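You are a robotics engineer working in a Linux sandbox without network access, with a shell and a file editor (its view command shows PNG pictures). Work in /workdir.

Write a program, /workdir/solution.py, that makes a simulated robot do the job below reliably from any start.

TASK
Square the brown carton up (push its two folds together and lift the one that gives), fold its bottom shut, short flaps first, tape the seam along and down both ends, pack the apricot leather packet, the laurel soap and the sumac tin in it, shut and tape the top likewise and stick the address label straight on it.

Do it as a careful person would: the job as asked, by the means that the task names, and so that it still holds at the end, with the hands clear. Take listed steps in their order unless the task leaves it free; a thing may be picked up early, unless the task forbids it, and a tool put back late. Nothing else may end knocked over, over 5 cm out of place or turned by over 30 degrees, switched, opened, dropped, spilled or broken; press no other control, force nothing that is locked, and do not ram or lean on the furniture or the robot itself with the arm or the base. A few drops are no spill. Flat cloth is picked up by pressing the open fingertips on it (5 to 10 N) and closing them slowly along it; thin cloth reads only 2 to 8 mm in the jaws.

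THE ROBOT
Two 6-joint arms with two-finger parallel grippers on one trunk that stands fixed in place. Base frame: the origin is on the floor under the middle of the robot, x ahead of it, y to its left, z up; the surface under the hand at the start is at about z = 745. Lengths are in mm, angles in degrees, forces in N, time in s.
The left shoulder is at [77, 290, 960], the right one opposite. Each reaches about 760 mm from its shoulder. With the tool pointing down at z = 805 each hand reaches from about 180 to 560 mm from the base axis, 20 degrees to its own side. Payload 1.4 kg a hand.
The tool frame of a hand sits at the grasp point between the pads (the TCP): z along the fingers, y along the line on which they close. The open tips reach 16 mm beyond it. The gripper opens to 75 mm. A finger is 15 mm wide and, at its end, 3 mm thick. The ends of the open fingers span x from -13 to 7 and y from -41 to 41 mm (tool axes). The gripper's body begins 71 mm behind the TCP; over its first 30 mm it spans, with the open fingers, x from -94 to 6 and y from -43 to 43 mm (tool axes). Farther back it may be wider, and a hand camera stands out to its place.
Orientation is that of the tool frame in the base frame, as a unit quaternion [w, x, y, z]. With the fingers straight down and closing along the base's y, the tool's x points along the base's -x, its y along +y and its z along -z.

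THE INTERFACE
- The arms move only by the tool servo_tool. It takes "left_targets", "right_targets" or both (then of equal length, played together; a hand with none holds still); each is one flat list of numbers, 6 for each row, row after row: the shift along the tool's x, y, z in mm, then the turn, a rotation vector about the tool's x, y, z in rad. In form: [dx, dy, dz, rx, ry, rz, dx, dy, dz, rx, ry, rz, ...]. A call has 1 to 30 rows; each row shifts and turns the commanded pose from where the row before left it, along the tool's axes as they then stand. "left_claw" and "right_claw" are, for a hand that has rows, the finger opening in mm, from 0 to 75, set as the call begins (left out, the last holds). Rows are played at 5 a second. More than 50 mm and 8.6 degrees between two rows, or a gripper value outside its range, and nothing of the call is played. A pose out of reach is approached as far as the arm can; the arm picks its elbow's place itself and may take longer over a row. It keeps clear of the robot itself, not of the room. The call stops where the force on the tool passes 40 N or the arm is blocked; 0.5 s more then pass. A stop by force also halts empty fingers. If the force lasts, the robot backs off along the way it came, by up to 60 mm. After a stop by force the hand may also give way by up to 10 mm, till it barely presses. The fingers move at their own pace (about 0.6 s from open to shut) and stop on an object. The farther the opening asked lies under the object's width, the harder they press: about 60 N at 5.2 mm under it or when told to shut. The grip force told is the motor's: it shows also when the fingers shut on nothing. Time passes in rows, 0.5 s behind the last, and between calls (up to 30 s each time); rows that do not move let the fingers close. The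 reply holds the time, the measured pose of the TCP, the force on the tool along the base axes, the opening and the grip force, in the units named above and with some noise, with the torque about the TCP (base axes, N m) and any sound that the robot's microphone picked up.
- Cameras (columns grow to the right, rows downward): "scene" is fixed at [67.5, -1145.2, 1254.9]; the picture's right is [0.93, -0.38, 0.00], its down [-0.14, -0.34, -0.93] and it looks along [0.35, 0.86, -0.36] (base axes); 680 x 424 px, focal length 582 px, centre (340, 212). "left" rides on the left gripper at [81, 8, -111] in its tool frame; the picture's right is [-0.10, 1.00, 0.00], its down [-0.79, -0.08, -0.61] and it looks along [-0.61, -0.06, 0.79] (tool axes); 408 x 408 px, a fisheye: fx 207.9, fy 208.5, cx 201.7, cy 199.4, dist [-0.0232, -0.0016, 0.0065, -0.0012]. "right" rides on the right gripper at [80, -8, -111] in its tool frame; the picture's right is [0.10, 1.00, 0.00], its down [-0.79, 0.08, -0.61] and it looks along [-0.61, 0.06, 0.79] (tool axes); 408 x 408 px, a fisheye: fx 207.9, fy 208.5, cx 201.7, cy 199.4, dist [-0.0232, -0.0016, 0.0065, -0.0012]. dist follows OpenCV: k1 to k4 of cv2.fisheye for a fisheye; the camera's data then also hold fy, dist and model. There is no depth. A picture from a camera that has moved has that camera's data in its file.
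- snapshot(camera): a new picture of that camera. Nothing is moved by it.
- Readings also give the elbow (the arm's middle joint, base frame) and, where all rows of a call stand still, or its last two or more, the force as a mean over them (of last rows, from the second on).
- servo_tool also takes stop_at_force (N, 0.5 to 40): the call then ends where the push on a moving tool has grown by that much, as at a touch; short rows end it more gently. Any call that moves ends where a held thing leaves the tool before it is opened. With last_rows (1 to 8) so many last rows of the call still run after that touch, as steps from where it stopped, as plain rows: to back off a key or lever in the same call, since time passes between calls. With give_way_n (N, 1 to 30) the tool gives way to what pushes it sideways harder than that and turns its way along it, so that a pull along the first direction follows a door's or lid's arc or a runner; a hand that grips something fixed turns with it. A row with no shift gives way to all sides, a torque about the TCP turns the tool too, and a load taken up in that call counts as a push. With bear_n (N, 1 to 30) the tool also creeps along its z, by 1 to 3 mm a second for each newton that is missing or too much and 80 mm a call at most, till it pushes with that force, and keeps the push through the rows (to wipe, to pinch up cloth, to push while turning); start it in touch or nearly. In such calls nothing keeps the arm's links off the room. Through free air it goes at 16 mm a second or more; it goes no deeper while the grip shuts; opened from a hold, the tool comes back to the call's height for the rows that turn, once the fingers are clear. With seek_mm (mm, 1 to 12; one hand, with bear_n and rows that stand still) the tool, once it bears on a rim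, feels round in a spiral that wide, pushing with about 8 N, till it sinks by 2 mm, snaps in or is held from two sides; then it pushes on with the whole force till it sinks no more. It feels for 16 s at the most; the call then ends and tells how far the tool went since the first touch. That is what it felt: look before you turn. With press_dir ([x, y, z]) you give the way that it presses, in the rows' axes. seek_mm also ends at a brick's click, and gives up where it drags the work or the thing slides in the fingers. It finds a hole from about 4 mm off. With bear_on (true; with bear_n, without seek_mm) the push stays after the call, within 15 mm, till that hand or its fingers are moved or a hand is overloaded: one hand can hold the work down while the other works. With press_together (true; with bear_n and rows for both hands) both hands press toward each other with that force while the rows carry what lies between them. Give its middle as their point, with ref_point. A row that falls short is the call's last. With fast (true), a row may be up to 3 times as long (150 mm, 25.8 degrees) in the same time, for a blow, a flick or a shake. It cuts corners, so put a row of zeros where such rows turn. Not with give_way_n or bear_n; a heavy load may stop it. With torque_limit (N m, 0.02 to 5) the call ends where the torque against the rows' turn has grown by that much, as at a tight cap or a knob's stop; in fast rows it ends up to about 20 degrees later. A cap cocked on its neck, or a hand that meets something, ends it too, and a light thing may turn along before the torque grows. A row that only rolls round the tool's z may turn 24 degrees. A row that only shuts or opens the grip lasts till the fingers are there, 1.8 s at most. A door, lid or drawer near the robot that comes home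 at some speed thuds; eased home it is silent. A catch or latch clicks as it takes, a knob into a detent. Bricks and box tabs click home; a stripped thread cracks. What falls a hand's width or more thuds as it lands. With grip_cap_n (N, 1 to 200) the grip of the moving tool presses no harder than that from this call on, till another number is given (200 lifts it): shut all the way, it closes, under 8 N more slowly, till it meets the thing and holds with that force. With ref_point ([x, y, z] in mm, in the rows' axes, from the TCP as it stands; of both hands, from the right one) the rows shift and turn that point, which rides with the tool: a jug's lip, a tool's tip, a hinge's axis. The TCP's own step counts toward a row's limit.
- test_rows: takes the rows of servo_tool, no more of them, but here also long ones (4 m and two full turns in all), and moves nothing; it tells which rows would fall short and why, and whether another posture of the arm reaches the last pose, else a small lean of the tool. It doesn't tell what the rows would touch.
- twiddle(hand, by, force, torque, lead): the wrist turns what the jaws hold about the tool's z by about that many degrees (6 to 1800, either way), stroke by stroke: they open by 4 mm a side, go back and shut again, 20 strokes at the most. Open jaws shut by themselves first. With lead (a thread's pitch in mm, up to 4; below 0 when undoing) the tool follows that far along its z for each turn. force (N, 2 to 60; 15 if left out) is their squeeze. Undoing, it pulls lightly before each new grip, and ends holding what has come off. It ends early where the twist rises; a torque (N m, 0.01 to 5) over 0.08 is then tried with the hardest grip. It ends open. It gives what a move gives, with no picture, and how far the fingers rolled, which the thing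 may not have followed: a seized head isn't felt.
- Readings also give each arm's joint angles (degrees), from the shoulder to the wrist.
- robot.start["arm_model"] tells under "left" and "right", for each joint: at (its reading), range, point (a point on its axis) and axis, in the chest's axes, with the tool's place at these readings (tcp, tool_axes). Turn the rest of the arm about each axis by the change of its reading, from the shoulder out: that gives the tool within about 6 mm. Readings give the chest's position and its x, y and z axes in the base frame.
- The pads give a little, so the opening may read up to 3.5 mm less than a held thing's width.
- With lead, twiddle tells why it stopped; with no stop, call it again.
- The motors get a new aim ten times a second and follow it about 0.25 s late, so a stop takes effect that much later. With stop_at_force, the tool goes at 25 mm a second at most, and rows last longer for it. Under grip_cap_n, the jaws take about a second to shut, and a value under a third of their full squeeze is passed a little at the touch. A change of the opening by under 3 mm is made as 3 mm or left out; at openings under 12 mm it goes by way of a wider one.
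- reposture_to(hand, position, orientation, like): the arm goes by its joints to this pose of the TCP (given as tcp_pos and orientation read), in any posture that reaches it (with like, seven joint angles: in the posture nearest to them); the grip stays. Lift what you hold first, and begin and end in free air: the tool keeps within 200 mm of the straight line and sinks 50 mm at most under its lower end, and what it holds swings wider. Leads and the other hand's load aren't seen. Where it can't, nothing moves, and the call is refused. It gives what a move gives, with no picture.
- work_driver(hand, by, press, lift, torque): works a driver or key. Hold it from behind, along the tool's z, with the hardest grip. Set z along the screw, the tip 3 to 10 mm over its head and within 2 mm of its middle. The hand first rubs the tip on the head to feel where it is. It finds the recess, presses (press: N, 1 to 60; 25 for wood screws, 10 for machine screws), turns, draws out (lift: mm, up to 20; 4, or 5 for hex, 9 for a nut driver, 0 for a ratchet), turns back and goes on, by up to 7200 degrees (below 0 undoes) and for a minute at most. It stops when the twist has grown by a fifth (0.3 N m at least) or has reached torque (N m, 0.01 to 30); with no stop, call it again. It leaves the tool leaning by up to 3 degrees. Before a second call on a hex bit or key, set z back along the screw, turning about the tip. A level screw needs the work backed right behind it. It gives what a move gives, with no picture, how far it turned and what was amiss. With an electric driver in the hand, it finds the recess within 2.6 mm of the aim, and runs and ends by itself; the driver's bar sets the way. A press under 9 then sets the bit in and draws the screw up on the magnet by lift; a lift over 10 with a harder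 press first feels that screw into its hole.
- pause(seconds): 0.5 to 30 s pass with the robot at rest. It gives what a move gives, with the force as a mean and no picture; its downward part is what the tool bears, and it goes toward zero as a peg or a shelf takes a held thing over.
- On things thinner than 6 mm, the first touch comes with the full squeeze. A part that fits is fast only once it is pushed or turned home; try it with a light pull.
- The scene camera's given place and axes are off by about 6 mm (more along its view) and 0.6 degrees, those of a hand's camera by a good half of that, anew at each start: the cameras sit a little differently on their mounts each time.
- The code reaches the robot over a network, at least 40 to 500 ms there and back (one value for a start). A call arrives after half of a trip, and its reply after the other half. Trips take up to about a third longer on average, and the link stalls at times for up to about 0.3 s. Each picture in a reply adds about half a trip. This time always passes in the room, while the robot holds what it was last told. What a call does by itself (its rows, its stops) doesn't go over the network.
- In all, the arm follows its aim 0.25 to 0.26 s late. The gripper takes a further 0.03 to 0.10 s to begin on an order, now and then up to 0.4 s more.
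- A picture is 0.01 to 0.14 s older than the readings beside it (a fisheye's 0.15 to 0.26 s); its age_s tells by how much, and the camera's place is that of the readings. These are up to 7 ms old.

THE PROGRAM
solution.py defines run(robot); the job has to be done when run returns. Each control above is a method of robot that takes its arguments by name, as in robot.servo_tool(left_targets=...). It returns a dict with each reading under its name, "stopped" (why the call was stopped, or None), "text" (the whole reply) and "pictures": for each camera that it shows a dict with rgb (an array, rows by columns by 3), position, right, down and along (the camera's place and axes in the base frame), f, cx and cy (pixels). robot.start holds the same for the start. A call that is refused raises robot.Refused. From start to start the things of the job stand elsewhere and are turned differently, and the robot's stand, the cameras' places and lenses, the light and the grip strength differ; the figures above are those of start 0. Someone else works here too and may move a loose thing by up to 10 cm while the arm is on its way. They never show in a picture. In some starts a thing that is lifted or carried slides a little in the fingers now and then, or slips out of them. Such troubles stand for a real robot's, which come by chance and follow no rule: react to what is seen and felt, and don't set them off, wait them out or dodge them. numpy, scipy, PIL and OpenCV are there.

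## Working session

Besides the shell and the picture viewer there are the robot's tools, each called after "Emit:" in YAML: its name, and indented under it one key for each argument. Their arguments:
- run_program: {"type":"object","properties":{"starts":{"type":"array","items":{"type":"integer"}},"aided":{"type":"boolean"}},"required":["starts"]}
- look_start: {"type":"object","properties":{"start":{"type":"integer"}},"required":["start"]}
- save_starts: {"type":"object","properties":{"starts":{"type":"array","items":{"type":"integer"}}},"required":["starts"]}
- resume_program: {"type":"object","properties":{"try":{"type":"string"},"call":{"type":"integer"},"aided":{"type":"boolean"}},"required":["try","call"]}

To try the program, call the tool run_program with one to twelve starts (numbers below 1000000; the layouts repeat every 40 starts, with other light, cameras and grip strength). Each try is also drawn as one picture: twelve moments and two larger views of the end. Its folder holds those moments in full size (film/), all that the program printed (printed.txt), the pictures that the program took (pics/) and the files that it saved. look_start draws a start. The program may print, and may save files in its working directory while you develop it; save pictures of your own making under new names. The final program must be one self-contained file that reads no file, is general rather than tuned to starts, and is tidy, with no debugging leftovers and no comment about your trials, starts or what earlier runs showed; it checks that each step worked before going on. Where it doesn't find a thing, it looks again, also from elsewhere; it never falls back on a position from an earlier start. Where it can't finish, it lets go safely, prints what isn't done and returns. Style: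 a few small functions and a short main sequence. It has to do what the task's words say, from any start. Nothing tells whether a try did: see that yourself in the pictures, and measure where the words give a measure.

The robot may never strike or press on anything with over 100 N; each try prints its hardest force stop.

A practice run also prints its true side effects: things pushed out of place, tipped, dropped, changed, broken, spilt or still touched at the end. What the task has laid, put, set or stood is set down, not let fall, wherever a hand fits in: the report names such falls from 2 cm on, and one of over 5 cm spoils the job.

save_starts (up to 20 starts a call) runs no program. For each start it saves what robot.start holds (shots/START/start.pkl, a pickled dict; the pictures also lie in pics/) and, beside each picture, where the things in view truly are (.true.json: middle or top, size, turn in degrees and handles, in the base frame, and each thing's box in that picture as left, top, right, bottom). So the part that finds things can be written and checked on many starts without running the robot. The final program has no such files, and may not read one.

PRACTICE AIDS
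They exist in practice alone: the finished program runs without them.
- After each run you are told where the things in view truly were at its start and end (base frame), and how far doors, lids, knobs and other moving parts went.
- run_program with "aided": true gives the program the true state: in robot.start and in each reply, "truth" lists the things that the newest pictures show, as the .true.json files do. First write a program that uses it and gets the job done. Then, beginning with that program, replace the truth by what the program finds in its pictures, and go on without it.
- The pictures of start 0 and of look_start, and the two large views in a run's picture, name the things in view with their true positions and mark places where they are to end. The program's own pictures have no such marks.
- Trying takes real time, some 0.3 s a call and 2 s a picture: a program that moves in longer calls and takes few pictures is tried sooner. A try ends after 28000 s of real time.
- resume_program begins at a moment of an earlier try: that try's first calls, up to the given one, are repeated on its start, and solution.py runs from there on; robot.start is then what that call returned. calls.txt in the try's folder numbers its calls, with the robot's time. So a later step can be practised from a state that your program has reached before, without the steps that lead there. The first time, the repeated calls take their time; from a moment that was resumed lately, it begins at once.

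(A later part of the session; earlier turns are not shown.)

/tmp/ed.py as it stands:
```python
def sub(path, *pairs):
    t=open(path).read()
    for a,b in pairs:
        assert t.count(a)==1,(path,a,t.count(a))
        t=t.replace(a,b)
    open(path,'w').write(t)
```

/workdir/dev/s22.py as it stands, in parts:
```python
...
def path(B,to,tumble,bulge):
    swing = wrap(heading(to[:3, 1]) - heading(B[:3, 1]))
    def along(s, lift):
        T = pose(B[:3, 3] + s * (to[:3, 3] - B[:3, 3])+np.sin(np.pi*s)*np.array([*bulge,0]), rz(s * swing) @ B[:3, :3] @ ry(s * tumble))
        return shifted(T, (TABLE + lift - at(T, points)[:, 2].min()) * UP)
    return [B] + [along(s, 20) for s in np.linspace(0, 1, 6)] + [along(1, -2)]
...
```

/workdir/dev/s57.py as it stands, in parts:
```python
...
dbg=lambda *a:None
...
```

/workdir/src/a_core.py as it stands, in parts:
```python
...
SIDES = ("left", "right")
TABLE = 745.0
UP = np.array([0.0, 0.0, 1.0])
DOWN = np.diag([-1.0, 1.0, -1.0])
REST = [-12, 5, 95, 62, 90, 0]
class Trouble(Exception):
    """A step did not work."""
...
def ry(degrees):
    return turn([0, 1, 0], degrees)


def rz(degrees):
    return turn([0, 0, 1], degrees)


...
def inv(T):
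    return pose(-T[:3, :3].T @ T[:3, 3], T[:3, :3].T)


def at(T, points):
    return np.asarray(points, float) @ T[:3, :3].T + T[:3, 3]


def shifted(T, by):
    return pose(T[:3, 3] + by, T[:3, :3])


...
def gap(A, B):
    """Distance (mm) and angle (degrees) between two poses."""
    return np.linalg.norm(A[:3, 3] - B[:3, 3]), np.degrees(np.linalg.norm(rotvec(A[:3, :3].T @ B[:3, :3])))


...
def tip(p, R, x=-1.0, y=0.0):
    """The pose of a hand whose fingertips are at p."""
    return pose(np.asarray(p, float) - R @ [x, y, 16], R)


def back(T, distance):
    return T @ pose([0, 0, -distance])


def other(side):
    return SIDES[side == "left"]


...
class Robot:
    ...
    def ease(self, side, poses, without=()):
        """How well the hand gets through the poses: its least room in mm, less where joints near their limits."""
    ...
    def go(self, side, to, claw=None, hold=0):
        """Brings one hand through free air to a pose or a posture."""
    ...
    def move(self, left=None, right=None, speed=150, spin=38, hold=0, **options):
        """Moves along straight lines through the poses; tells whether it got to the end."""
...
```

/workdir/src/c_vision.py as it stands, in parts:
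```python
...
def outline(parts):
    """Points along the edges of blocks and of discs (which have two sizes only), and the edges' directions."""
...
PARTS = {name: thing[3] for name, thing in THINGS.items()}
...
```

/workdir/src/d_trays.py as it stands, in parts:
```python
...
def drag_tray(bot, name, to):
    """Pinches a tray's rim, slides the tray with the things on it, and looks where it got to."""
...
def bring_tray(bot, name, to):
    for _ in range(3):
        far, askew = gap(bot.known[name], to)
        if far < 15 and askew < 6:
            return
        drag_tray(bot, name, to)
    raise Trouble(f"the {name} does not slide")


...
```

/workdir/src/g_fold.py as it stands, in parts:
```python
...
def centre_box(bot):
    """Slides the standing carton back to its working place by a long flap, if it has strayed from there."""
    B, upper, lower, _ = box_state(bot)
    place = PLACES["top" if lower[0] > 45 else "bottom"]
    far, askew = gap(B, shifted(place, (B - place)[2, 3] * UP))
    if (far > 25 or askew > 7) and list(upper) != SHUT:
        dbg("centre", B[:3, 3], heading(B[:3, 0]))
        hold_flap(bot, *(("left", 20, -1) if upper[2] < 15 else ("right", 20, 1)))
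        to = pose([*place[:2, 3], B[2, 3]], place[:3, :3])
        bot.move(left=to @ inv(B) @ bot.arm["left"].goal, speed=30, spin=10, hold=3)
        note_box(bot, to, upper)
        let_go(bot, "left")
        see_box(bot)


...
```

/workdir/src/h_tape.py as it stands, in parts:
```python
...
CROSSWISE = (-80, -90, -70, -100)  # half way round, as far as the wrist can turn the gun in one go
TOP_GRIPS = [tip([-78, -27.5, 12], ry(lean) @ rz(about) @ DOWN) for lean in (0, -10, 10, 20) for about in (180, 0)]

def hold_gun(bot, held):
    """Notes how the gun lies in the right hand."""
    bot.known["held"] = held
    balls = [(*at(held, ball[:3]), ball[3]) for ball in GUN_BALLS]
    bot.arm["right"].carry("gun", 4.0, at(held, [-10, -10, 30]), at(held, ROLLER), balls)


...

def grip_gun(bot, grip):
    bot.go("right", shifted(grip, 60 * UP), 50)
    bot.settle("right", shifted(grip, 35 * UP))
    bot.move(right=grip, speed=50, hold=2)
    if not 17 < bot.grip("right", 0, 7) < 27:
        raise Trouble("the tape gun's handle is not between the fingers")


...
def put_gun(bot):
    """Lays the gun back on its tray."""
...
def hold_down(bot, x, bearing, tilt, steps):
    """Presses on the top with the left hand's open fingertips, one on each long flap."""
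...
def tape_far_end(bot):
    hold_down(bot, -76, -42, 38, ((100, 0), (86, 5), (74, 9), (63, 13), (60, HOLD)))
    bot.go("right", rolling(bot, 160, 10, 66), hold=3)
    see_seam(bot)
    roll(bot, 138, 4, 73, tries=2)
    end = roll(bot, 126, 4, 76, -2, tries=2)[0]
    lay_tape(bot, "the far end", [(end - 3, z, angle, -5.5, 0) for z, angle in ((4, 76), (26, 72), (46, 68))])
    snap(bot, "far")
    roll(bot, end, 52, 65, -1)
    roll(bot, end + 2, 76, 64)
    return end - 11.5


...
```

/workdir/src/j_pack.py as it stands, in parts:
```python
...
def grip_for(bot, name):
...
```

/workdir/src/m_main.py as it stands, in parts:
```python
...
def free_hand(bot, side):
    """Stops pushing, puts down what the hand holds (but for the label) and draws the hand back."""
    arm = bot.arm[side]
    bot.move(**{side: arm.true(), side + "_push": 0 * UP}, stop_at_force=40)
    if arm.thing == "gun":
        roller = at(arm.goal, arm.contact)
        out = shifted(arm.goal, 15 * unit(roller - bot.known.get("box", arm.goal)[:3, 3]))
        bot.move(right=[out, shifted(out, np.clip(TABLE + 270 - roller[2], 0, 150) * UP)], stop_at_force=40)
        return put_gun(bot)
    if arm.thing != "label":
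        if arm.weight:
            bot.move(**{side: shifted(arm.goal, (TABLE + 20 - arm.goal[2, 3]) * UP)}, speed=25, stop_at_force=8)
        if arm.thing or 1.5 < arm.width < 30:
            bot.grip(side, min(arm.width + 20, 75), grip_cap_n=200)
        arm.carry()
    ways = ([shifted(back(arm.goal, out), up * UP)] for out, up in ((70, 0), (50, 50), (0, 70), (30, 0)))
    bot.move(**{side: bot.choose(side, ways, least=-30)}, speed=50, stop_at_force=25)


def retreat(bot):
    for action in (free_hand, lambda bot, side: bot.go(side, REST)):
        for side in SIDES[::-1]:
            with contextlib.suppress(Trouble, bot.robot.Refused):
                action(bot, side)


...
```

View /workdir/v/a.png

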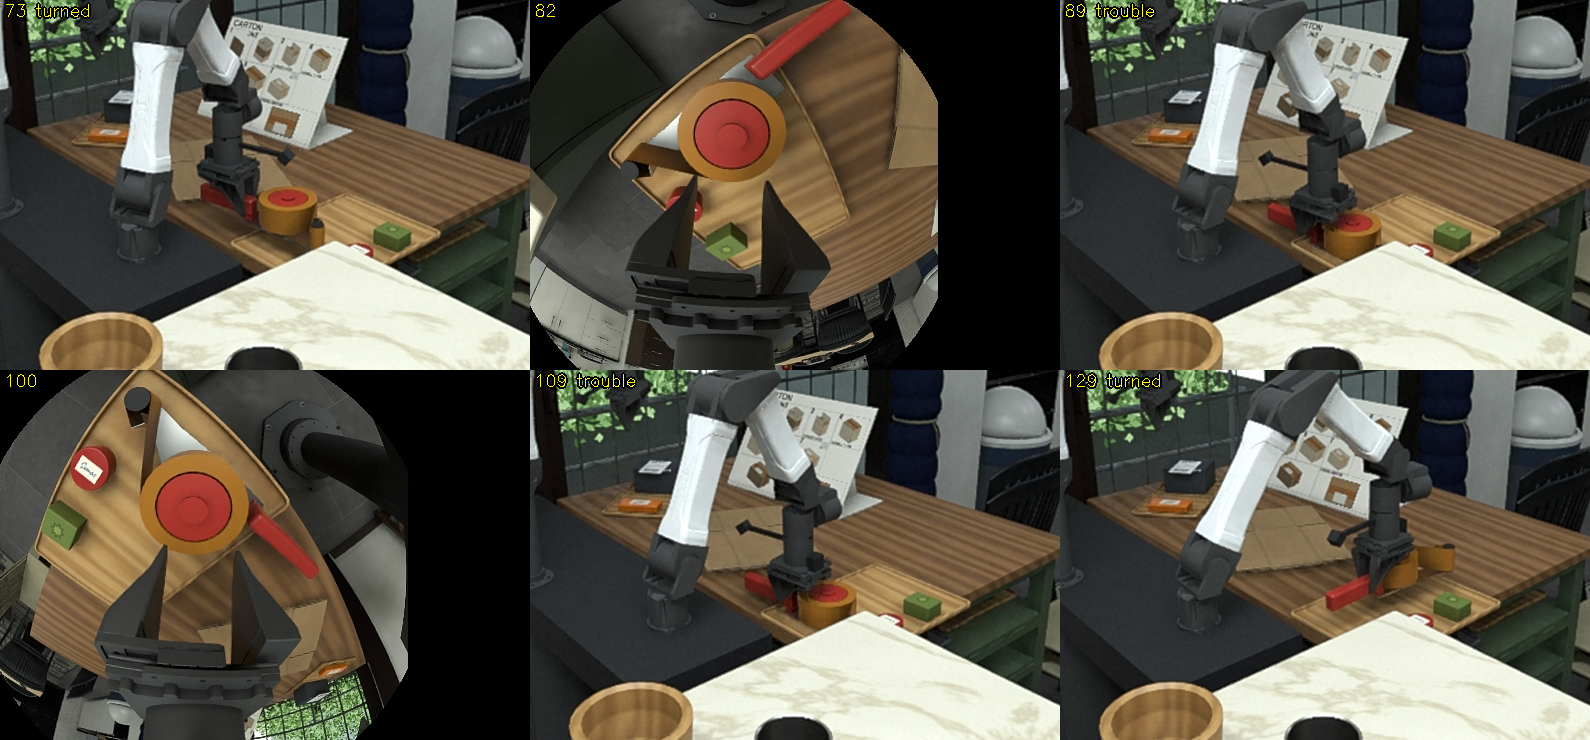

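```bash
cd /workdir; cat > /tmp/e1.py <<'E'
import sys; sys.path.insert(0,'/tmp')
from ed import sub
sub('/workdir/src/h_tape.py',
("TOP_GRIPS = [tip([-78, -27.5, 12], ry(lean) @ rz(about) @ DOWN) for lean in (0, -10, 10, 20) for about in (180, 0)]",
"""TOP_GRIPS = [tip([x, -27.5, 12], ry(lean) @ rz(about) @ DOWN) for x, lean, about in (
    (-78, 0, 180), (-78, -10, 180), (-78, 10, 180), (-78, -30, 0), (-86, -20, 0), (-72, -40, 0), (-96, -10, 0))]"""),
("    grip_gun(bot, grip)\n    hold_gun(bot, inv(grip) @ G)\n","    dbg('grip', (inv(G) @ grip)[:3, 3], (inv(G) @ grip)[0, :3], bot.ease('right', [grip, *swing, end], ('gun', 'gun tray', 'table')))\n    grip_gun(bot, grip)\n    hold_gun(bot, inv(grip) @ G)\n"),
("hold_down(bot, -76, -42, 38,","hold_down(bot, -65, -41, 38,"))
sub('/workdir/src/g_fold.py',("askew > 7)","askew > 5)"))
sub('/workdir/src/d_trays.py',
("""    for _ in range(3):
        far, askew = gap(bot.known[name], to)
        if far < 15 and askew < 6:
            return
        drag_tray(bot, name, to)
    raise Trouble(f"the {name} does not slide")
""","""    def astray():
        return np.linalg.norm(at(bot.known[name], rim) - at(to, rim), axis=1).max()

    rim = outline(PARTS[name])[0]
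    for allowed in (22, 32):
        if astray() > allowed:
            drag_tray(bot, name, to)
    if astray() > 42:
        raise Trouble(f"the {name} does not slide")
"""))
E
python3 /tmp/e1.py; cat dev/dryall.sh; cat dev/e39.py dev/e40.py dev/all.py; dev/dryall.sh dev/e39.py 8 9 11 21 35 37; grep -h "^grip\|TROUBLE" /tmp/dry_{8,9,11,21,35,37}.txt
```

```text
#!/bin/bash
# dryall.sh exp.py starts... : dry runs, worst line per (function, kind)
cd /workdir; dev/mk.sh $1; shift
echo "$@" | tr ' ' '\n' | OMP_NUM_THREADS=1 OPENBLAS_NUM_THREADS=1 xargs -P2 -I{} sh -c 'python3 dev/dry.py {} > /tmp/dry_{}.txt 2>&1'
python3 - "$@" <<'P'
import sys,re
for st in sys.argv[1:]:
    t=open(f'/tmp/dry_{st}.txt').read(); W={}
    for m in re.finditer(r'DRY: (\w+) \d+ (room \w+ \w+|body \w+ \w+|table \w+ \w+|arms \S+|short \w+) (.*)',t):
        if re.match(r'room \w+ (packet|soap|tin|gun)',m[2]) and m[1] in ('pick','grip_gun','lay_gun'): continue
        v=re.match(r'-?\d+',m[3]); k=m[1]+':'+m[2].replace('right','R').replace('left','L').replace('room ','').replace(' ','.')
        W[k]=min(W.get(k,99),int(v[0])) if v else ''
    tr=re.findall(r'TROUBLE.*',t)+(t.strip().split('\n')[-3:] if 'Traceback' in t else [])
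    print(st,*[f'{k}{v}' for k,v in W.items()],*[x.replace("'","")[:170] for x in tr])
P
def run(robot): stages(robot, *ALL)
_persist, _run, _count = persist, run, itertools.count()
def persist(g, step):
    global VERBOSE
    BOTS.append(g); VERBOSE = False
    ok = _persist(g, step); k = next(_count)
    if ok: checkpoint(g, f'{k}_{step.__name__}'); tell(g); carton_truth(g)
    else: print('GAVE UP', step.__name__)
    return ok
def run(robot):
    try:
        _run(Spy(robot))
        if 'box' in BOTS[-1].known: inspect(BOTS[-1])
    finally: dump(BOTS[-1])
ALL = [a for acts in (*STEPS.values(), *TIDYING.values()) for a in acts] + [inspect]
8
9
11
21 drag_tray:L.label-9 let_go:L.label-9 hook_flap:arms.cmd4
35
37 hook_flap:arms.cmd4
grip [-77.  -27.5  28. ] [ 1. -0.  0.] 38.19692351443892
grip [-92.4 -27.5  26.7] [-0.9  0.   0.3] 18.332648038256025
grip [ 0.9 -0.  -0.4]
grip [-86.9 -27.5  25.4] [-0.9  0.   0.5] 17.39081609545775
grip [-77.  -27.5  28. ] [ 1. -0. -0.] 41.61964272405618
grip [-77.  -27.5  28. ] [ 1. -0.  0.] 48.52193175950333
grip [-86.9 -27.5  25.4] [-0.9 -0.   0.5] 27.41302505674482
grip [ 0.6  0.7 -0.3]
grip [-86.9 -27.5  25.4] [-0.9 -0.   0.5] 25.45826692344975
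grip [-77.  -27.5  28. ] [ 1. -0. -0.] 48.42010010894927
grip [-77.  -27.5  28. ] [ 1. -0.  0.] 45.19056643286814
grip [-86.9 -27.5  25.4] [-0.9 -0.   0.5] 26.94955372099296
grip [ 0.   1.  -0.3]
grip [-86.9 -27.5  25.4] [-0.9 -0.   0.5] 27.179175704446628
grip [-77.  -27.5  28. ] [ 1. -0. -0.] 45.21868252816991
grip [-77.  -27.5  28. ] [ 1. -0.  0.] 49.381771120541174
grip [-92.4 -27.5  26.7] [-0.9  0.   0.3] 28.217265597888833
grip [ 1.  -0.  -0.3]
grip [-86.9 -27.5  25.4] [-0.9  0.   0.5] 25.032211838752474
grip [-77.  -27.5  28. ] [ 1. -0. -0.] 49.27047943184782
grip [-77.  -27.5  28. ] [ 1. -0.  0.] 47.922309108113836
grip [-86.9 -27.5  25.4] [-0.9  0.   0.5] 27.72021206279588
grip [ 0.7  0.7 -0.3]
grip [-86.9 -27.5  25.4] [-0.9  0.   0.5] 31.408873844011183
grip [-77.  -27.5  28. ] [ 1. -0. -0.] 47.93026138018945
grip [-77.  -27.5  28. ] [ 1. -0.  0.] 52.10562408959436
grip [-92.4 -27.5  26.7] [-0.9 -0.   0.3] 22.208760279928683
grip [ 0.3  0.9 -0.3]
grip [-86.9 -27.5  25.4] [-0.9 -0.   0.5] 17.79159521907536
grip [-77.  -27.5  28. ] [1. 0. 0.] 51.999307353982815
```

```bash
cd /workdir; cat src/j_pack.py; grep -n -B12 -A28 "cannot reach \[534" runs/086_start91/dev.txt | cut -c1-200 | head -70
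```

```text
# ---------------------------------------------------------------- packing

# For each item: its hand, the turns it can be gripped at, its place in the carton, and the hand's pitch and slant there.
PACKING = {"packet": ("left", (0, 180), (0, -37), 0, -18),
           "soap": ("right", (0, 180, 90, 270), (-4, 30), 0, 14),
           "tin": ("right", (0, 25, -25, 50, -50), (64, 30), 34, 14)}


def around(p, R):
    """The pose of a hand that has the point p between its pads."""
    return pose(p - R @ [-3, 0, 8], R)


def grip_for(bot, name):
    side, turns, _, pitch, _ = PACKING[name]
    T = bot.known[name] if name != "tin" else pose(bot.known[name][:3, 3])

    def ways():
        for slant, askew, tilt, about in itertools.product((0, 10, -10), (0, 18, -18), (pitch, 10, 20, 30), turns):
            grip = around(at(T, [0, 0, 17 + abs(slant) / 2]), T[:3, :3] @ rz(about + askew) @ rx(slant) @ hand(0, tilt))
            yield [grip, back(grip, 50), back(grip, 100)]

    return bot.choose(side, ways(), (name, *TRAYS, "table"), enough=10)[0]


def pick(bot, side, name):
    """Takes an item, after making sure from just above it that it still lies there."""
    see(bot, side, name)
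    for _ in range(4):
        before = bot.known[name]
        bot.go(side, back(grip_for(bot, name), 100), 75, hold=2)
        T, score, quality = find([bot.look(side)], name, near=before[:2, 3], reach=(100, 100))
        dbg(name, T[:3, 3], heading(T[:3, 0]).round(), round(score, 2), round(quality, 2))
        if score > 0.7 and quality > 0.4 and gap(before, T)[0] < 16:
            note(bot, name, T)
            break
        if gap(before, see(bot, side, name))[0] < 12:
            bot.go(side, back(grip_for(bot, name), 100))
            break
    grip = grip_for(bot, name)
    bot.settle(side, back(grip, 45))
    bot.move(**{side: grip}, speed=60, hold=1)
    width = bot.grip(side, 0, 8, grip_cap_n=30)
    snap(bot, "gripped")
    if width < 25:
        raise Dropped(f"the {name} is not between the fingers")
    del bot.room[name]
    bot.arm[side].carry(name, 0.8, load=[(x, 0, 8, 27) for x in ((-32, 0, 32) if name == "packet" else (0,))])
    bot.move(**{side: back(grip, 100)}, speed=80)


def way_in(bot, name):
    """Poses that lead an item from above the flaps down to its place."""
    side, _, (x, y), pitch, slant = PACKING[name]
    B = bot.known["box"]

    def ways():
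        for lean in range(0, 41, 8):
            tipping = rz(bot.arm[side].bearing(B[:3, 3])) @ [0, -1, 0]
            yield [around(at(B, [x * near, y * near, z]), turn(tipping, lean * part) @ B[:3, :3] @ rx(slant) @ hand(0, pitch))
                   for z, near, part in ((185, 0.6, 1), (120, 0.7, 0.6), (60, 0.8, 0.15), (5, 1, 0), (-25, 1, 0))]

    return bot.choose(side, ways(), ("carton", "table"), enough=15)


def put_in(bot, side, name, way):
    bot.go(side, way[0])
    bot.move(**{side: way[1:]}, speed=70, hold=1)
    snap(bot, "in")
    bot.arm[side].carry()
    bot.move(**{side: shifted(way[-1], -12 * UP)}, speed=25, hold=2)
    if bot.arm[side].width < 25:
        raise Dropped(f"the {name} is no longer between the fingers")
    bot.grip(side, min(bot.arm[side].width + 11, 75), 5, grip_cap_n=200)
    bot.move(**{side: way[::-1]}, speed=80, hold=2)


def lies_inside(bot, side, name):
    """Looks into the carton from where the hand is."""
    B, (z, patches, yaws, _) = bot.known["box"], THINGS[name]
    score, T = spot([bot.look(side)], TABLE + z + 2, patches, yaws, near=B[:2, 3], reach=(130, 110))
    dbg(name, "inside", round(score, 2), at(inv(B), T[:3, 3]))
    return score > 0.35 and (np.abs(at(inv(B), T[:3, 3])[:2]) < [100, 65]).all()


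def pack_item(bot, name):
    """Brings an item into the carton; if it slips out of the fingers, looks where it fell and takes it again."""
    side = PACKING[name][0]
    bot.go(other(side), REST)
    way = way_in(bot, name)
    for _ in range(5):
        if name not in bot.room:
            bot.go(side, way[0], 60, hold=2)
            if lies_inside(bot, side, name):
                return
            note(bot, name, bot.known[name])
        try:
            pick(bot, side, name)
            put_in(bot, side, name, way)
        except Dropped as trouble:
            print(trouble)
            bot.arm[side].carry()
            bot.known[name] = pose([*bot.arm[side].true()[:2, 3], TABLE])
            bot.move(**{side: shifted(bot.arm[side].goal, 40 * UP)}, grip_cap_n=200)
    raise Trouble(f"the {name} keeps slipping out of the fingers")


def pack(bot):
    for name in ITEMS:
        pack_item(bot, name)
    see_box(bot)
130-box [0.407, 0.22]
131-checkpoint 10_lay_on_end at call 435
132-435  l [ 343.   47. 1038.] e[-1.  2.  0.] a0 P[ 0.  -0.2  0.4] w66 r [ 331.  -89. 1036.] e[ 0.  1. -1.] a0 P[-0.  -0.2  0.4] w67
133-     C[ 478 -118  858]y77t87 Rb100 Rt1
134-444 tipped l [330. -18. 976.] e[-1.  1. -3.] a0 P[-0.1  0.3  2. ] w3 r [ 380. -369. 1002.] e[-0. -1. -1.] a0 P[ 0.2  0.1 -0.3] w67
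135-     Bt-1 C[ 429 -149  861]y-165t87 Lb92
136-box [0.471, 0.275]
137-checkpoint 11_set_upright at call 457
138-457  l [ 363.    8. 1035.] e[-2.  1.  2.] a0 P[ 0.5 -0.1 -0.6] w34 r [ 345. -119. 1032.] e[ 1.  1. -1.] a0 P[-0.5 -0.8  0.9] w67
139-     Bb90 Bt1 C[ 468 -141  802]y-165t90 Rb99
140-packet [533.8 436.9 737.4] 85.0 1.13 0.59
141-packet [530.  435.9 741.7] 85.0 0.93 0.65
142:TROUBLE pack: the left hand cannot reach [534. 439. 865.]
143-['pack', 'pack_item', 'pick', 'settle', 'move', 'solve']
144-467 trouble l [534. 440. 869.] e[ 0.  0. -1.] a0 P[-0.   0.   0.3] w74 r [ 381. -368.  999.] e[ 1. -0. -3.] a0 P[-0.2  0.2  1. ] w67
145-     eeder[713 426 787]y-94t0
146-box [0.473]
147-packet [534.  436.8 736.8] 85.0 1.14 0.57
148-packet [529.9 436.  740.7] 85.0 0.96 0.64
149:TROUBLE pack: the left hand cannot reach [534. 439. 865.]
150-['pack', 'pack_item', 'pick', 'settle', 'move', 'solve']
151-490 trouble l [535. 437. 869.] e[ 1. -2. -1.] a0 P[ 0.1  0.6 -1.1] w74 r [ 382. -368. 1002.] e[ 2. -0. -0.] a0 P[ 0.3  0.  -1.2] w67
152-box [0.471]
153-packet [533.6 437.  737.3] 85.0 1.16 0.57
154-packet [528.2 406.9 746.6] 85.0 1.16 0.63
155-packet [533.8 436.7 736.8] 85.0 1.14 0.58
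156-523 gripped l [534. 430. 766.] e[ 0. -4. -4.] a1 P[0.  0.7 0.3] w50 r [ 378. -367. 1003.] e[-2.  1.  0.] a0 P[ 0.3 -0.1 -0.3] w67
157-     acket[545 440 760]y-94t0
158-528 in l [ 439. -103.  784.] e[ 0. -0. -2.] a0 P[ 0.3 -0.4 -0.2] w50 r [ 378. -368. 1003.] e[-1.  0.  0.] a0 P[ 0.3 -0.1 -0.3] w67
159-     Rb95 acket[ 461 -101  777]y-164t17
160-packet inside 0.59 [  1.1 -35.4 -58.4]
161-soap [ 531.2 -431.3  738.6] 93.0 1.16 0.67
162-soap [ 529.8 -432.1  738.6] 93.0 1.2 0.71
163-548 gripped l [ 380.  366. 1002.] e[-0. -2. -0.] a0 P[-0.1  0.2  0.5] w61 r [ 528. -430.  767.] e[-2. -1. -3.] a0 P[0.1 0.2 0.4] w46
164-      soap[ 547 -427  766]y93t0 Lb90 Rb90 acket[ 461 -103  762]y-165t0
165-553 in l [ 379.  366. 1002.] e[-1. -1. -1.] a0 P[-0.1  0.2  0.5] w61 r [421. -42. 789.] e[3. 0. 3.] a1 P[-0.4 -0.1 -0.4] w46
166-      soap[438 -41 785]y-166t13
167-soap inside 1.2 [ -2.1  31.6 -58.4]
168-tin [ 428.9 -431.2  743.3] -0.0 1.2 0.63
169-tin [ 436.2 -430.5  740.2] 0.0 0.9 0.58
170-572 gripped l [ 379.  367. 1002.] e[-1. -1. -1.] a0 P[-0.1  0.2  0.7] w61 r [ 433. -438.  769.] e[ 4. -7.  2.] a2 P[-0.9  1.3  1.1] w57
171-      soap[443 -33 767]y-163t4 Rt0 c tin[ 448 -434  763]y89t0 e gun[ 470 -313  779]y-1t0
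172-577 in l [ 379.  367. 1002.] e[-1. -1. -0.] a0 P[-0.1  0.1  0.7] w61 r [482. -25. 785.] e[1. 1. 2.] a1 P[-0.3 -0.2 -0. ] w53
173-      soap[442 -34 767]y-163t4 Lt-1 c tin[496 -21 777]y108t21
174-tin inside 1.1 [ 56.1  32.9 -58.4]
175-box [0.428, 0.428]
176-checkpoint 12_pack at call 592
177-592  l [ 381.  367. 1000.] e[ 1. -1. -2.] a0 P[-0.2  0.2  0.5] w61 r [ 381.  -93. 1055.] e[-1. -0.  1.] a0 P[ 0.2  0.1 -0.4] w60
```

```bash
cd /workdir; cat > /tmp/e1.py <<'E'
import sys; sys.path.insert(0,'/tmp')
from ed import sub
sub('/workdir/src/j_pack.py',
("""            bot.go(side, back(grip_for(bot, name), 100))
            break
    grip = grip_for(bot, name)
""","""            break
    grip = grip_for(bot, name)
    bot.go(side, back(grip, 80))
"""))
E
python3 /tmp/e1.py; grep -n -B8 -A12 "not between" runs/086_start20/dev.txt | cut -c1-200 | head -40; echo; grep -n -B3 -A3 "slipped out" runs/086_start90/dev.txt | cut -c1-200 | head -50; for s in 101 106 115 117 15 20 40 48 52 89 90 91; do echo $s: $(cat runs/086_start$s/printed.txt | cut -c1-70 | tr '\n' '|'); done
```

```text
134-     acket[359 362 760]y-134t0
135-439 in l [443. -99. 785.] e[-1.  2. -3.] a1 P[ 0.  -0.3  0.4] w50 r [ 380. -366.  999.] e[ 0.  2. -1.] a0 P[-0.1 -0.4 -0.1] w67
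136-     Lb93 acket[ 450 -103  779]y-166t17
137-packet inside 0.64 [ -2.7 -34.4 -59.7]
138-soap [ 346.5 -345.8  742.7] 96.0 1.16 0.71
139-soap [ 345.3 -344.2  740. ] 95.0 1.22 0.73
140-459 gripped l [378. 368. 999.] e[-2.  0. -1.] a0 P[-0.2  0.   1.1] w61 r [ 343. -348.  768.] e[-2. -0. -2.] a0 P[-0.2  0.4  1.3] w0
141-      soap[ 322 -427  766]y-85t0 Rb90 acket[ 450 -104  762]y-166t0
142:TROUBLE the soap is not between the fingers
143-soap [ 319.6 -428.4  742.1] 95.0 1.17 0.69
144-soap [ 321.6 -425.2  738.9] 95.0 1.17 0.75
145-471 gripped l [378. 368. 999.] e[-2.  0. -1.] a0 P[-0.2  0.   1.1] w61 r [ 319. -419.  769.] e[-2.  1. -0.] a0 P[0.2 0.  0.1] w46
146-476 in l [378. 368. 999.] e[-2.  0. -0.] a0 P[-0.1 -0.1  0.9] w61 r [427. -40. 790.] e[3. 1. 3.] a1 P[-0.4  0.  -0.1] w46
147-      soap[439 -40 788]y17t16 Lb90 Rt-0
148-soap inside 1.18 [  6.6  33.4 -59.7]
149-tin [ 445.5 -340.4  743. ] 0.0 1.23 0.62
150-tin [ 450.3 -341.5  742.8] 0.0 0.79 0.56
151-495 gripped l [378. 368. 999.] e[-2.  0. -0.] a0 P[-0.1 -0.1  0.9] w61 r [ 448. -339.  769.] e[ 4. -0.  2.] a1 P[-0.3  0.   0.5] w52
152-      soap[446 -32 767]y15t4 c tin[ 452 -340  763]y-89t0 e gun[ 413 -470  779]y0t0
153-499 in l [378. 368. 999.] e[-2.  0. -0.] a0 P[-0.1 -0.1  1.2] w61 r [489. -23. 787.] e[4. 1. 3.] a1 P[-0.2  0.  -0.6] w52
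154-      soap[441 -32 767]y12t4 Lt-1 c tin[495 -24 783]y-49t14

166-602  l [ 359.   13. 1033.] e[-2. -1.  3.] a0 P[ 1.1 -0.3 -1.6] w50 r [ 340. -115. 1029.] e[-1.  1. -2.] a1 P[-0.  -0.3  0.5] w70
167-gun [ 504.5 -439.8  743.8] -5.0 1.36 0.61
168-  call 616 STOP stopped in row 9 (right hand): the held thing left the tool; the commanded pose is now the measured one
169:TROUBLE what the right hand held has slipped out
170-gun [ 493.6 -344.6  744.3] 9.0 1.26 0.58
171-slid [ 0.4 -1.4]
172-slid [ 0.3 -1.2]
--
200-box [0.341, 0.462]
201-gun [ 502.7 -436.4  744.3] -5.0 1.36 0.63
202-  call 698 STOP stopped in row 8 (right hand): the held thing left the tool; the commanded pose is now the measured one
203:TROUBLE what the right hand held has slipped out
204-gun [ 506.9 -432.9  744.1] -6.0 1.32 0.61
205-  call 711 STOP stopped in row 6 (right hand): the held thing left the tool; the commanded pose is now the measured one
206:TROUBLE what the right hand held has slipped out
207-gun [ 512.2 -434.   743.4] -4.0 1.34 0.58
208-slid [ 0.3 -1.3]
209-slid [0.2 1.1]
101: 120 make_room: the label tray does not slide|202 make_room: the label tray does not slide|283 make_room: the label tray does not slide|361 make_room: the label tray does not slide|369 GAVE UP make_room|424 Not done: looking over the table; squaring the carton up; folding |
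106: 664 tape: the roller has lost the top|730 tape: the roller has lost the top|795 tape: the roller has lost the top|863 tape: no tape is laid on the top|878 GAVE UP tape|916 Not done: taping its top; sticking the label on|
115: 88 rack_gun: a hand has met something|108 rack_gun: a hand has met something|775 tape: the roller has lost the top|839 tape: the roller has lost the top|1088 Done.|
117: 705 tape: the roller has lost the top|769 tape: the roller has lost the top|1025 Done.|
15: 639 tape: the roller has lost the top|706 tape: the roller has lost the top|717 tape: the right hand has no room to work|802 tape: the roller has lost the top|817 GAVE UP tape|828 Not done: taping its top; sticking the label on|
20: 459 the soap is not between the fingers|696 tape: the roller has lost the top|761 tape: the roller has lost the top|812 tape: the right hand cannot reach [536. -37. 999.]|864 tape: the right hand cannot reach [ 540. -35. 1000.]|878 GAVE UP tape|890 Not done: taping its top; sticking the label on|
40: 351 tape: the roller has lost the top|417 tape: the roller has lost the top|834 tape: the roller has lost the top|900 tape: the roller has lost the top|965 tape: the roller has lost the top|1031 tape: the roller has lost the top|1046 GAVE UP tape|1085 Not done: taping its top; sticking the label on|
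48: 68 rack_gun: a hand has met something|693 tape: the roller has lost the top|949 Done.|
52: 648 tape: a hand has met something|659 tape: the right hand has no room to work|711 tape: a hand has met something|768 tape: the right hand cannot reach [548. -31. 996.]|784 GAVE UP tape|822 Not done: taping its top; sticking the label on|
89: 881 Done.|
90: 616 what the right hand held has slipped out|661 tape: the roller has lost the top|698 what the right hand held has slipped out|711 what the right hand held has slipped out|753 tape: the roller has lost the top|820 tape: the roller has lost the top|885 tape: the roller has lost the top|900 GAVE UP tape|911 Not done: taping its top; sticking the label on|
91: 466 pack: the left hand cannot reach [534. 439. 865.]|489 pack: the left hand cannot reach [534. 439. 865.]|756 tape: the roller has lost the top|822 tape: the roller has lost the top|888 tape: the roller has lost the top|952 tape: the roller has lost the top|967 GAVE UP tape|1052 Not done: taping its top; sticking the label on|
```

```bash
cd /workdir; sed -n '/checkpoint 14_/,$p' runs/086_start52/dev.txt | cut -c1-220 | head -70; echo; sed -n '/^761/,$p' runs/086_start20/dev.txt | cut -c1-220 | head -50; echo;  sed -n '/^706/,$p' runs/086_start15/dev.txt | cut -c1-220 | head -24
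```

```text
checkpoint 14_fold_long at call 627
627  l [ 356.   13. 1037.] e[-1.  1.  3.] a0 P[ 1.2 -0.7 -1.7] w50 r [ 335. -118. 1035.] e[-1. -0.  1.] a0 P[ 0.6  0.6 -1.2] w70
gun [ 488.2 -483.2  744.8] 2.0 1.32 0.57
slid [-0.5  0.1]
  call 648 STOP stopped in row 2 (left hand): the arm was blocked (hand on something outside); the commanded pose is now the measured one
TROUBLE tape: a hand has met something
['tape', 'tape_far_end', 'hold_down', 'move', 'play', '<genexpr>', '_spy_send', 'send']
649 trouble l [348. -83. 866.] e[0. 0. 0.] a0 P[0. 0. 0.] w75 r [ 515. -229.  832.] e[0. 0. 0.] a0 P[ 0.5  0.  -4. ] w22
     Bt84 C[ 469 -147  802]y-166t90 Ft53 e gun[ 483 -238  973]y11t87
TROUBLE tape: the right hand has no room to work
['see_box', 'look_round', 'peek', 'choose']
660 trouble l [ 357.   10. 1032.] e[ 1. -2. -2.] a0 P[ 0.4 -0.1 -0.8] w75 r [ 551. -429.  949.] e[5. 7. 9.] a5 P[-0.8 -1.1  0.2] w22
     Bt53 e gun[ 441 -366  997]y-12t21
slid [ 0.1 -0.9]
box [0.426, 0.416, 0.425, 0.415]
gun [ 491.5 -484.4  744.3] 3.0 1.32 0.57
slid [-1.1  0.4]
slid [-1.1  0.3]
707 [138   4  73] [136.2  -1.8   1.6] [-0.3 -0.1  0.5]
708 [138   4  73] [137.1   0.3   3.7] [-0.2 -0.1  0.4]
709 [126   4  76] [133.2   0.3   5.4] [-2.4  0.1 -0.2]
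710 [126   4  76] [131.8   0.9   2.5] [-2.3  0.  -0.4]
  call 711 STOP stopped in row 3 (left hand): the arm was blocked (hand on something outside); the commanded pose is now the measured one
TROUBLE tape: a hand has met something
['tape', 'tape_far_end', 'lay_tape', 'roll', 'move', 'play', '<genexpr>', '_spy_send', 'send']
712 trouble l [351. -90. 865.] e[0. 0. 0.] a0 P[0. 0. 0.] w75 r [567. -39. 785.] e[0. 0. 0.] a0 P[-0.2 -0.1 -4.1] w22
      soap[450 -40 766]y-72t4 Bt84 C[ 474 -150  802]y-164t90 Ft55 acket[ 462 -107  762]y-163t0 e gun[591 -38 934]y9t89
  call 714 STOP ["right hand out of reach, approached as far as the arm can: row 2 (row 2: the arm can't take that pose from this posture; short by 12.0 mm and 0.0 degrees)"]
  call 715 STOP ["right hand out of reach, approached as far as the arm can: row 5 (row 5: the arm can't take that pose from this posture; short by 26.0 mm and 5.0 degrees)"]
  call 716 STOP ['right hand out of reach, approached as far as the arm can: row 12 (row 12: the arm is stretched; short by 26.0 mm and 4.0 degrees)']
slid [0.1 0.4]
box [0.331, 0.406, 0.332, 0.405]
gun [ 490.  -485.5  743.7] 3.0 1.3 0.57
slid [-0.8 -0.1]
slid [3.5 1.4]
765 [138   4  73] [136.5   0.7   2.4] [-0.4 -0.4  0.9]
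766 [138   4  73] [136.7   0.    5.2] [-0.2 -0.3  0.8]
767 [126   4  76] [150.9   6.7  13.6] [-5.  -1.9  1.7]
768 [126   4  76] [137.    4.2   0.4] [-3.5 -1.5  1.1]
TROUBLE tape: the right hand cannot reach [548. -31. 996.]
['tape', 'tape_far_end', 'lay_tape', 'roll', 'move', 'solve']
769 trouble l [347. -90. 858.] e[-14.   3.  -7.] a4 P[  4.3  -1.3 -28. ] w75 r [565. -26. 801.] e[ 8. 12.  4.] a2 P[-2.9 -2.5  1.1] w22
      soap[450 -39 764]y-72t0 B92 Bt90 Ft58 R88 e gun[583 -33 950]y24t93
slid [11.5  2.6]
TROUBLE GAVE UP tape
checkpoint 16_put_gun at call 784
784  l [ 379.  368. 1004.] e[-1.  0.  4.] a1 P[ 0.3  0.1 -1.6] w75 r [ 382. -369.  999.] e[ 2. -1. -1.] a0 P[-0.   0.  -0.6] w50
     Bt53 Ft53 e gun[ 464 -510  779]y2t0
checkpoint 17_push_carton_aside at call 784
784  l [ 379.  368. 1004.] e[-1.  0.  4.] a1 P[ 0.3  0.1 -1.6] w75 r [ 382. -369.  999.] e[ 2. -1. -1.] a0 P[-0.   0.  -0.6] w50
gun [ 487.4 -487.1  745.4] 2.0 1.34 0.57
checkpoint 18_return_gun at call 789
789  l [ 380.  368. 1004.] e[-1.  1.  5.] a1 P[ 0.3 -0.  -1.9] w75 r [ 472. -484.  880.] e[-0. -1. -3.] a0 P[-0.4  0.4  1.3] w50
gun tray [ 459.4 -454.9  739.6] 4.0 0.59
rim [  0. 122.  21.] [ 0.  0. -1.]
803 rim l [ 380.  369. 1004.] e[-0.  1.  5.] a1 P[ 0.4  0.1 -2.2] w75 r [ 448. -334.  762.] e[-2. -1. -4.] a0 P[0.  0.2 0.6] w5
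806 slid l [ 380.  369. 1004.] e[-0.  1.  5.] a1 P[ 0.4  0.1 -2.2] w75 r [ 450. -294.  763.] e[-1. -2. -3.] a1 P[0.  3.4 1.2] w5
     e gun[ 464 -475  779]y0t0
808 slid l [ 380.  369. 1004.] e[-0.  1.  5.] a1 P[ 0.4  0.1 -2.2] w75 r [ 449. -289.  764.] e[-3.  2. -6.] a1 P[0.3 2.5 1.8] w5
     e gun[ 464 -470  779]y1t0
gun tray [ 460.  -409.3  737.3] 4.0 0.6
checkpoint 19_return_trays at call 815
815  l [ 380.  368. 1004.] e[-0.  0.  5.] a1 P[ 0.4  0.1 -2. ] w75 r [ 408. -395.  935.] e[ 0. -0. -0.] a0 P[-0.3 -0.   0.5] w21
TROUBLE Not done: taping its top; sticking the label on
view score 0.9 [ 40. -14. 147.  -6. 100.  17.]
view score 0.24 [  24.   62.   28.   81.   53. -110.]
view score 1.07 [ 27.  15. 110.  22. 107.  80.]
[{'name': 'address label', 'centre': [492.0, 252.0, 825.0], 'size': [62.0, 100.0, 0.0], 'yaw': -163.0, 'tilt': 0, 'foot_top_z': [824.0, 826.0]}]

761 [106.9  72.5  65. ] [81.9 -0.  74.3] [  1.3   2.1 -12.7]
TROUBLE tape: the roller has lost the top
['tape', 'tape_seam', 'lay_tape']
762 trouble l [350. -81. 857.] e[-12.   5.  -6.] a4 P[  3.9  -1.6 -28.4] w74 r [514. -48. 875.] e[-24.  -7.   2.] a5 P[  0.8   2.4 -12.7] w22
     Bt91 Ft41 Rt107 e gun[ 514  -54 1021]y17t92
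  call 764 heard: snap
slid [-0.1  0.7]
box [0.353, 0.479]
gun [ 444.2 -461.5  750.9] 1.0 1.34 0.57
slid [-0.5 -0.2]
slid [-0.9  0.8]
809 [138   4  73] [134.3   1.1   4.2] [-0.  -0.1  0.2]
810 [138   4  73] [138.4  -0.    4.8] [-0.5 -0.5  1. ]
811 [126   4  76] [125.8   0.5  -1.9] [-5.2 -3.4  6.9]
812 [126   4  76] [126.3   0.4   5.6] [-4.3 -3.2  6.5]
TROUBLE tape: the right hand cannot reach [536. -37. 999.]
['tape', 'tape_far_end', 'lay_tape', 'roll', 'move', 'solve']
813 trouble l [351. -75. 857.] e[-11.  10.  -6.] a4 P[  3.   -1.2 -25.7] w75 r [556. -39. 811.] e[-17.  -2.  -5.] a3 P[-3.2 -4.3  6.5] w22
     Bt90 C[ 464 -148  802]y-164t90 Ft88 Rt95 e gun[572 -40 958]y22t92
slid [0.  0.5]
box [0.369, 0.481]
gun [ 444.  -460.4  749.9] 1.0 1.33 0.54
slid [-0.3 -0.3]
slid [3.8 3.6]
861 [138   4  73] [136.2   0.6   6.3] [-0.1 -0.1  0. ]
862 [138   4  73] [136.7   0.3   4.9] [-0.2 -0.2  0.3]
863 [126   4  76] [133.1   1.5   6. ] [-4.8 -2.   3.5]
864 [126   4  76] [132.8   1.    6.1] [-4.3 -1.7  2.7]
TROUBLE tape: the right hand cannot reach [ 540.  -35. 1000.]
['tape', 'tape_far_end', 'lay_tape', 'roll', 'move', 'solve']
865 trouble l [351. -89. 858.] e[-12.   5.  -5.] a4 P[  3.6  -1.1 -26.8] w74 r [562. -35. 808.] e[6. 4. 4.] a2 P[-3.6 -2.8  2.7] w22
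     Ft52 acket[ 448 -109  762]y-164t0 e gun[575 -39 957]y22t92
slid [4.7 4.3]
TROUBLE GAVE UP tape
checkpoint 16_put_gun at call 878
878  l [ 379.  370. 1002.] e[-1.  2.  3.] a1 P[ 0.2 -0.2 -0.9] w75 r [ 378. -369. 1001.] e[-2. -1.  1.] a0 P[ 0.3  0.1 -0.5] w50
     Bt54 Ft53 e gun[ 409 -474  779]y1t0
checkpoint 17_push_carton_aside at call 878
878  l [ 379.  370. 1002.] e[-1.  2.  3.] a1 P[ 0.2 -0.2 -0.9] w75 r [ 378. -369. 1001.] e[-2. -1.  1.] a0 P[ 0.3  0.1 -0.5] w50
gun [ 441.8 -460.9  749.5] 0.0 1.34 0.51
checkpoint 18_return_gun at call 884
884  l [ 378.  370. 1003.] e[-2.  2.  3.] a0 P[ 0.6 -0.2 -1.4] w75 r [ 458. -473.  883.] e[-2. -1. -1.] a0 P[ 0.3  0.2 -0.7] w50
checkpoint 19_return_trays at call 884
884  l [ 378.  370. 1003.] e[-2.  2.  3.] a0 P[ 0.6 -0.2 -1.4] w75 r [ 458. -473.  883.] e[-2. -1. -1.] a0 P[ 0.3  0.2 -0.7] w50
TROUBLE Not done: taping its top; sticking the label on
view score 0.89 [ 32. -15. 147.  -3.  98.  31.]
view score 0.3 [ 15.  74.  32.  44.  13. -87.]
view score 1.07 [ 38.  20.  97.  44.  72. -92.]
[{'name': 'address label', 'centre': [458.0, 265.0, 825.0], 'size': [62.0, 100.0, 0.0], 'yaw': -135.0, 'tilt': 0, 'foot_top_z': [824.0, 826.0]}]

706 [106.8  69.   65. ] [76.1  3.6 69.9] [  1.    1.2 -12.1]
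TROUBLE tape: the roller has lost the top
['tape', 'tape_seam', 'lay_tape']
707 trouble l [345. -72. 859.] e[-6.  8. -5.] a5 P[  3.8  -2.2 -29.2] w74 r [497. -45. 875.] e[-31.  -3.   1.] a6 P[  0.7   1.4 -12.1] w22
     Bt91 Ft40 Rt98 e gun[ 490  -38 1021]y23t92
  call 711 heard: snap
TROUBLE tape: the right hand has no room to work
['see_box', 'look_round', 'peek', 'choose']
718 trouble l [ 355.    5. 1034.] e[ 1. -3.  1.] a0 P[ 0.7 -0.  -1.2] w75 r [ 542. -434.  936.] e[-4.  1. -6.] a1 P[-0.4  0.1  1.1] w22
     Bt54 C[ 433 -164  802]y-178t90 Ft42 Rt94 acket[ 423 -121  762]y-177t0 e gun[ 431 -349  992]y-10t23
slid [-0.1 -1.4]
box [0.256, 0.261, 0.356, 0.486]
centre [432.3 -98.6 804.6] -0.36795154716199074
box [0.465, 0.466]
gun [ 463.5 -504.1  747.3] -8.0 1.32 0.6
slid [-0.1  0.6]
slid [-0.1  1. ]
784 [138   4  73] [137.1   0.4   5. ] [-0.   0.  -0.3]
785 [138   4  73] [137.6  -0.2   3.9] [ 0.2  0.3 -0.6]
786 [126   4  76] [133.1   0.7   4.9] [-2.9 -0.5  0.5]
787 [126   4  76] [134.3  -0.3   5.7] [-2.9 -0.5  0.4]
788 [131.3   4.   76. ] [129.8   2.3   4.3] [-5.4 -0.2  0. ]
789 [131.3   4.   76. ] [129.7   2.1   5.2] [-5.5 -0.5  0.1]
  call 790 heard: rip
```

```bash
cd /workdir; cat > /tmp/e1.py <<'E'
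import sys; sys.path.insert(0,'/tmp')
from ed import sub
sub('/workdir/src/h_tape.py',("hold_down(bot, -65, -41, 38,","hold_down(bot, 3 * bot.tries - 65, -41, 38,"))
sub('/workdir/src/m_main.py',
('''"""Stops pushing, puts down what the hand holds (but for the label) and draws the hand back."""''','''"""Stops pushing, puts down what the hand holds (but for the gun and the label) and draws the hand back."""'''),
("""        bot.move(right=[out, shifted(out, np.clip(TABLE + 270 - roller[2], 0, 150) * UP)], stop_at_force=40)
        return put_gun(bot)
""","""        bot.move(right=[out, shifted(out, np.clip(TABLE + 270 - roller[2], 0, 150) * UP)], stop_at_force=40)
        return
"""),
("""def retreat(bot):
    for action in (free_hand, lambda bot, side: bot.go(side, REST)):
        for side in SIDES[::-1]:
            with contextlib.suppress(Trouble, bot.robot.Refused):
                action(bot, side)
""","""def park(bot, side):
    if side == "right":
        put_gun(bot)
    bot.go(side, REST)


def retreat(bot):
    \"\"\"Gets both hands clear of the work; one may have to wait for the other.\"\"\"
    for action, side in itertools.product((free_hand, park, park), SIDES[::-1]):
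        with contextlib.suppress(Trouble, bot.robot.Refused):
            action(bot, side)
"""))
E
python3 /tmp/e1.py; dev/dryall.sh dev/e39.py 0 12 26 11 17 22 24 10; dev/go.sh dev/e40.py 21 | tail -5
```

```text
0
12
26 drag_tray:R.tin0
11
17
22
24
10
DRY: grip_gun 361 room right gun -12 [ 405. -319.  769.]
DRY: lay_gun 422 room right gun -13 [ 402. -322.  766.]
DRY: grip_gun 695 room right gun -12 [ 405. -319.  769.]
DRY: lay_gun 754 room right gun -13 [ 402. -322.  766.]
built
```

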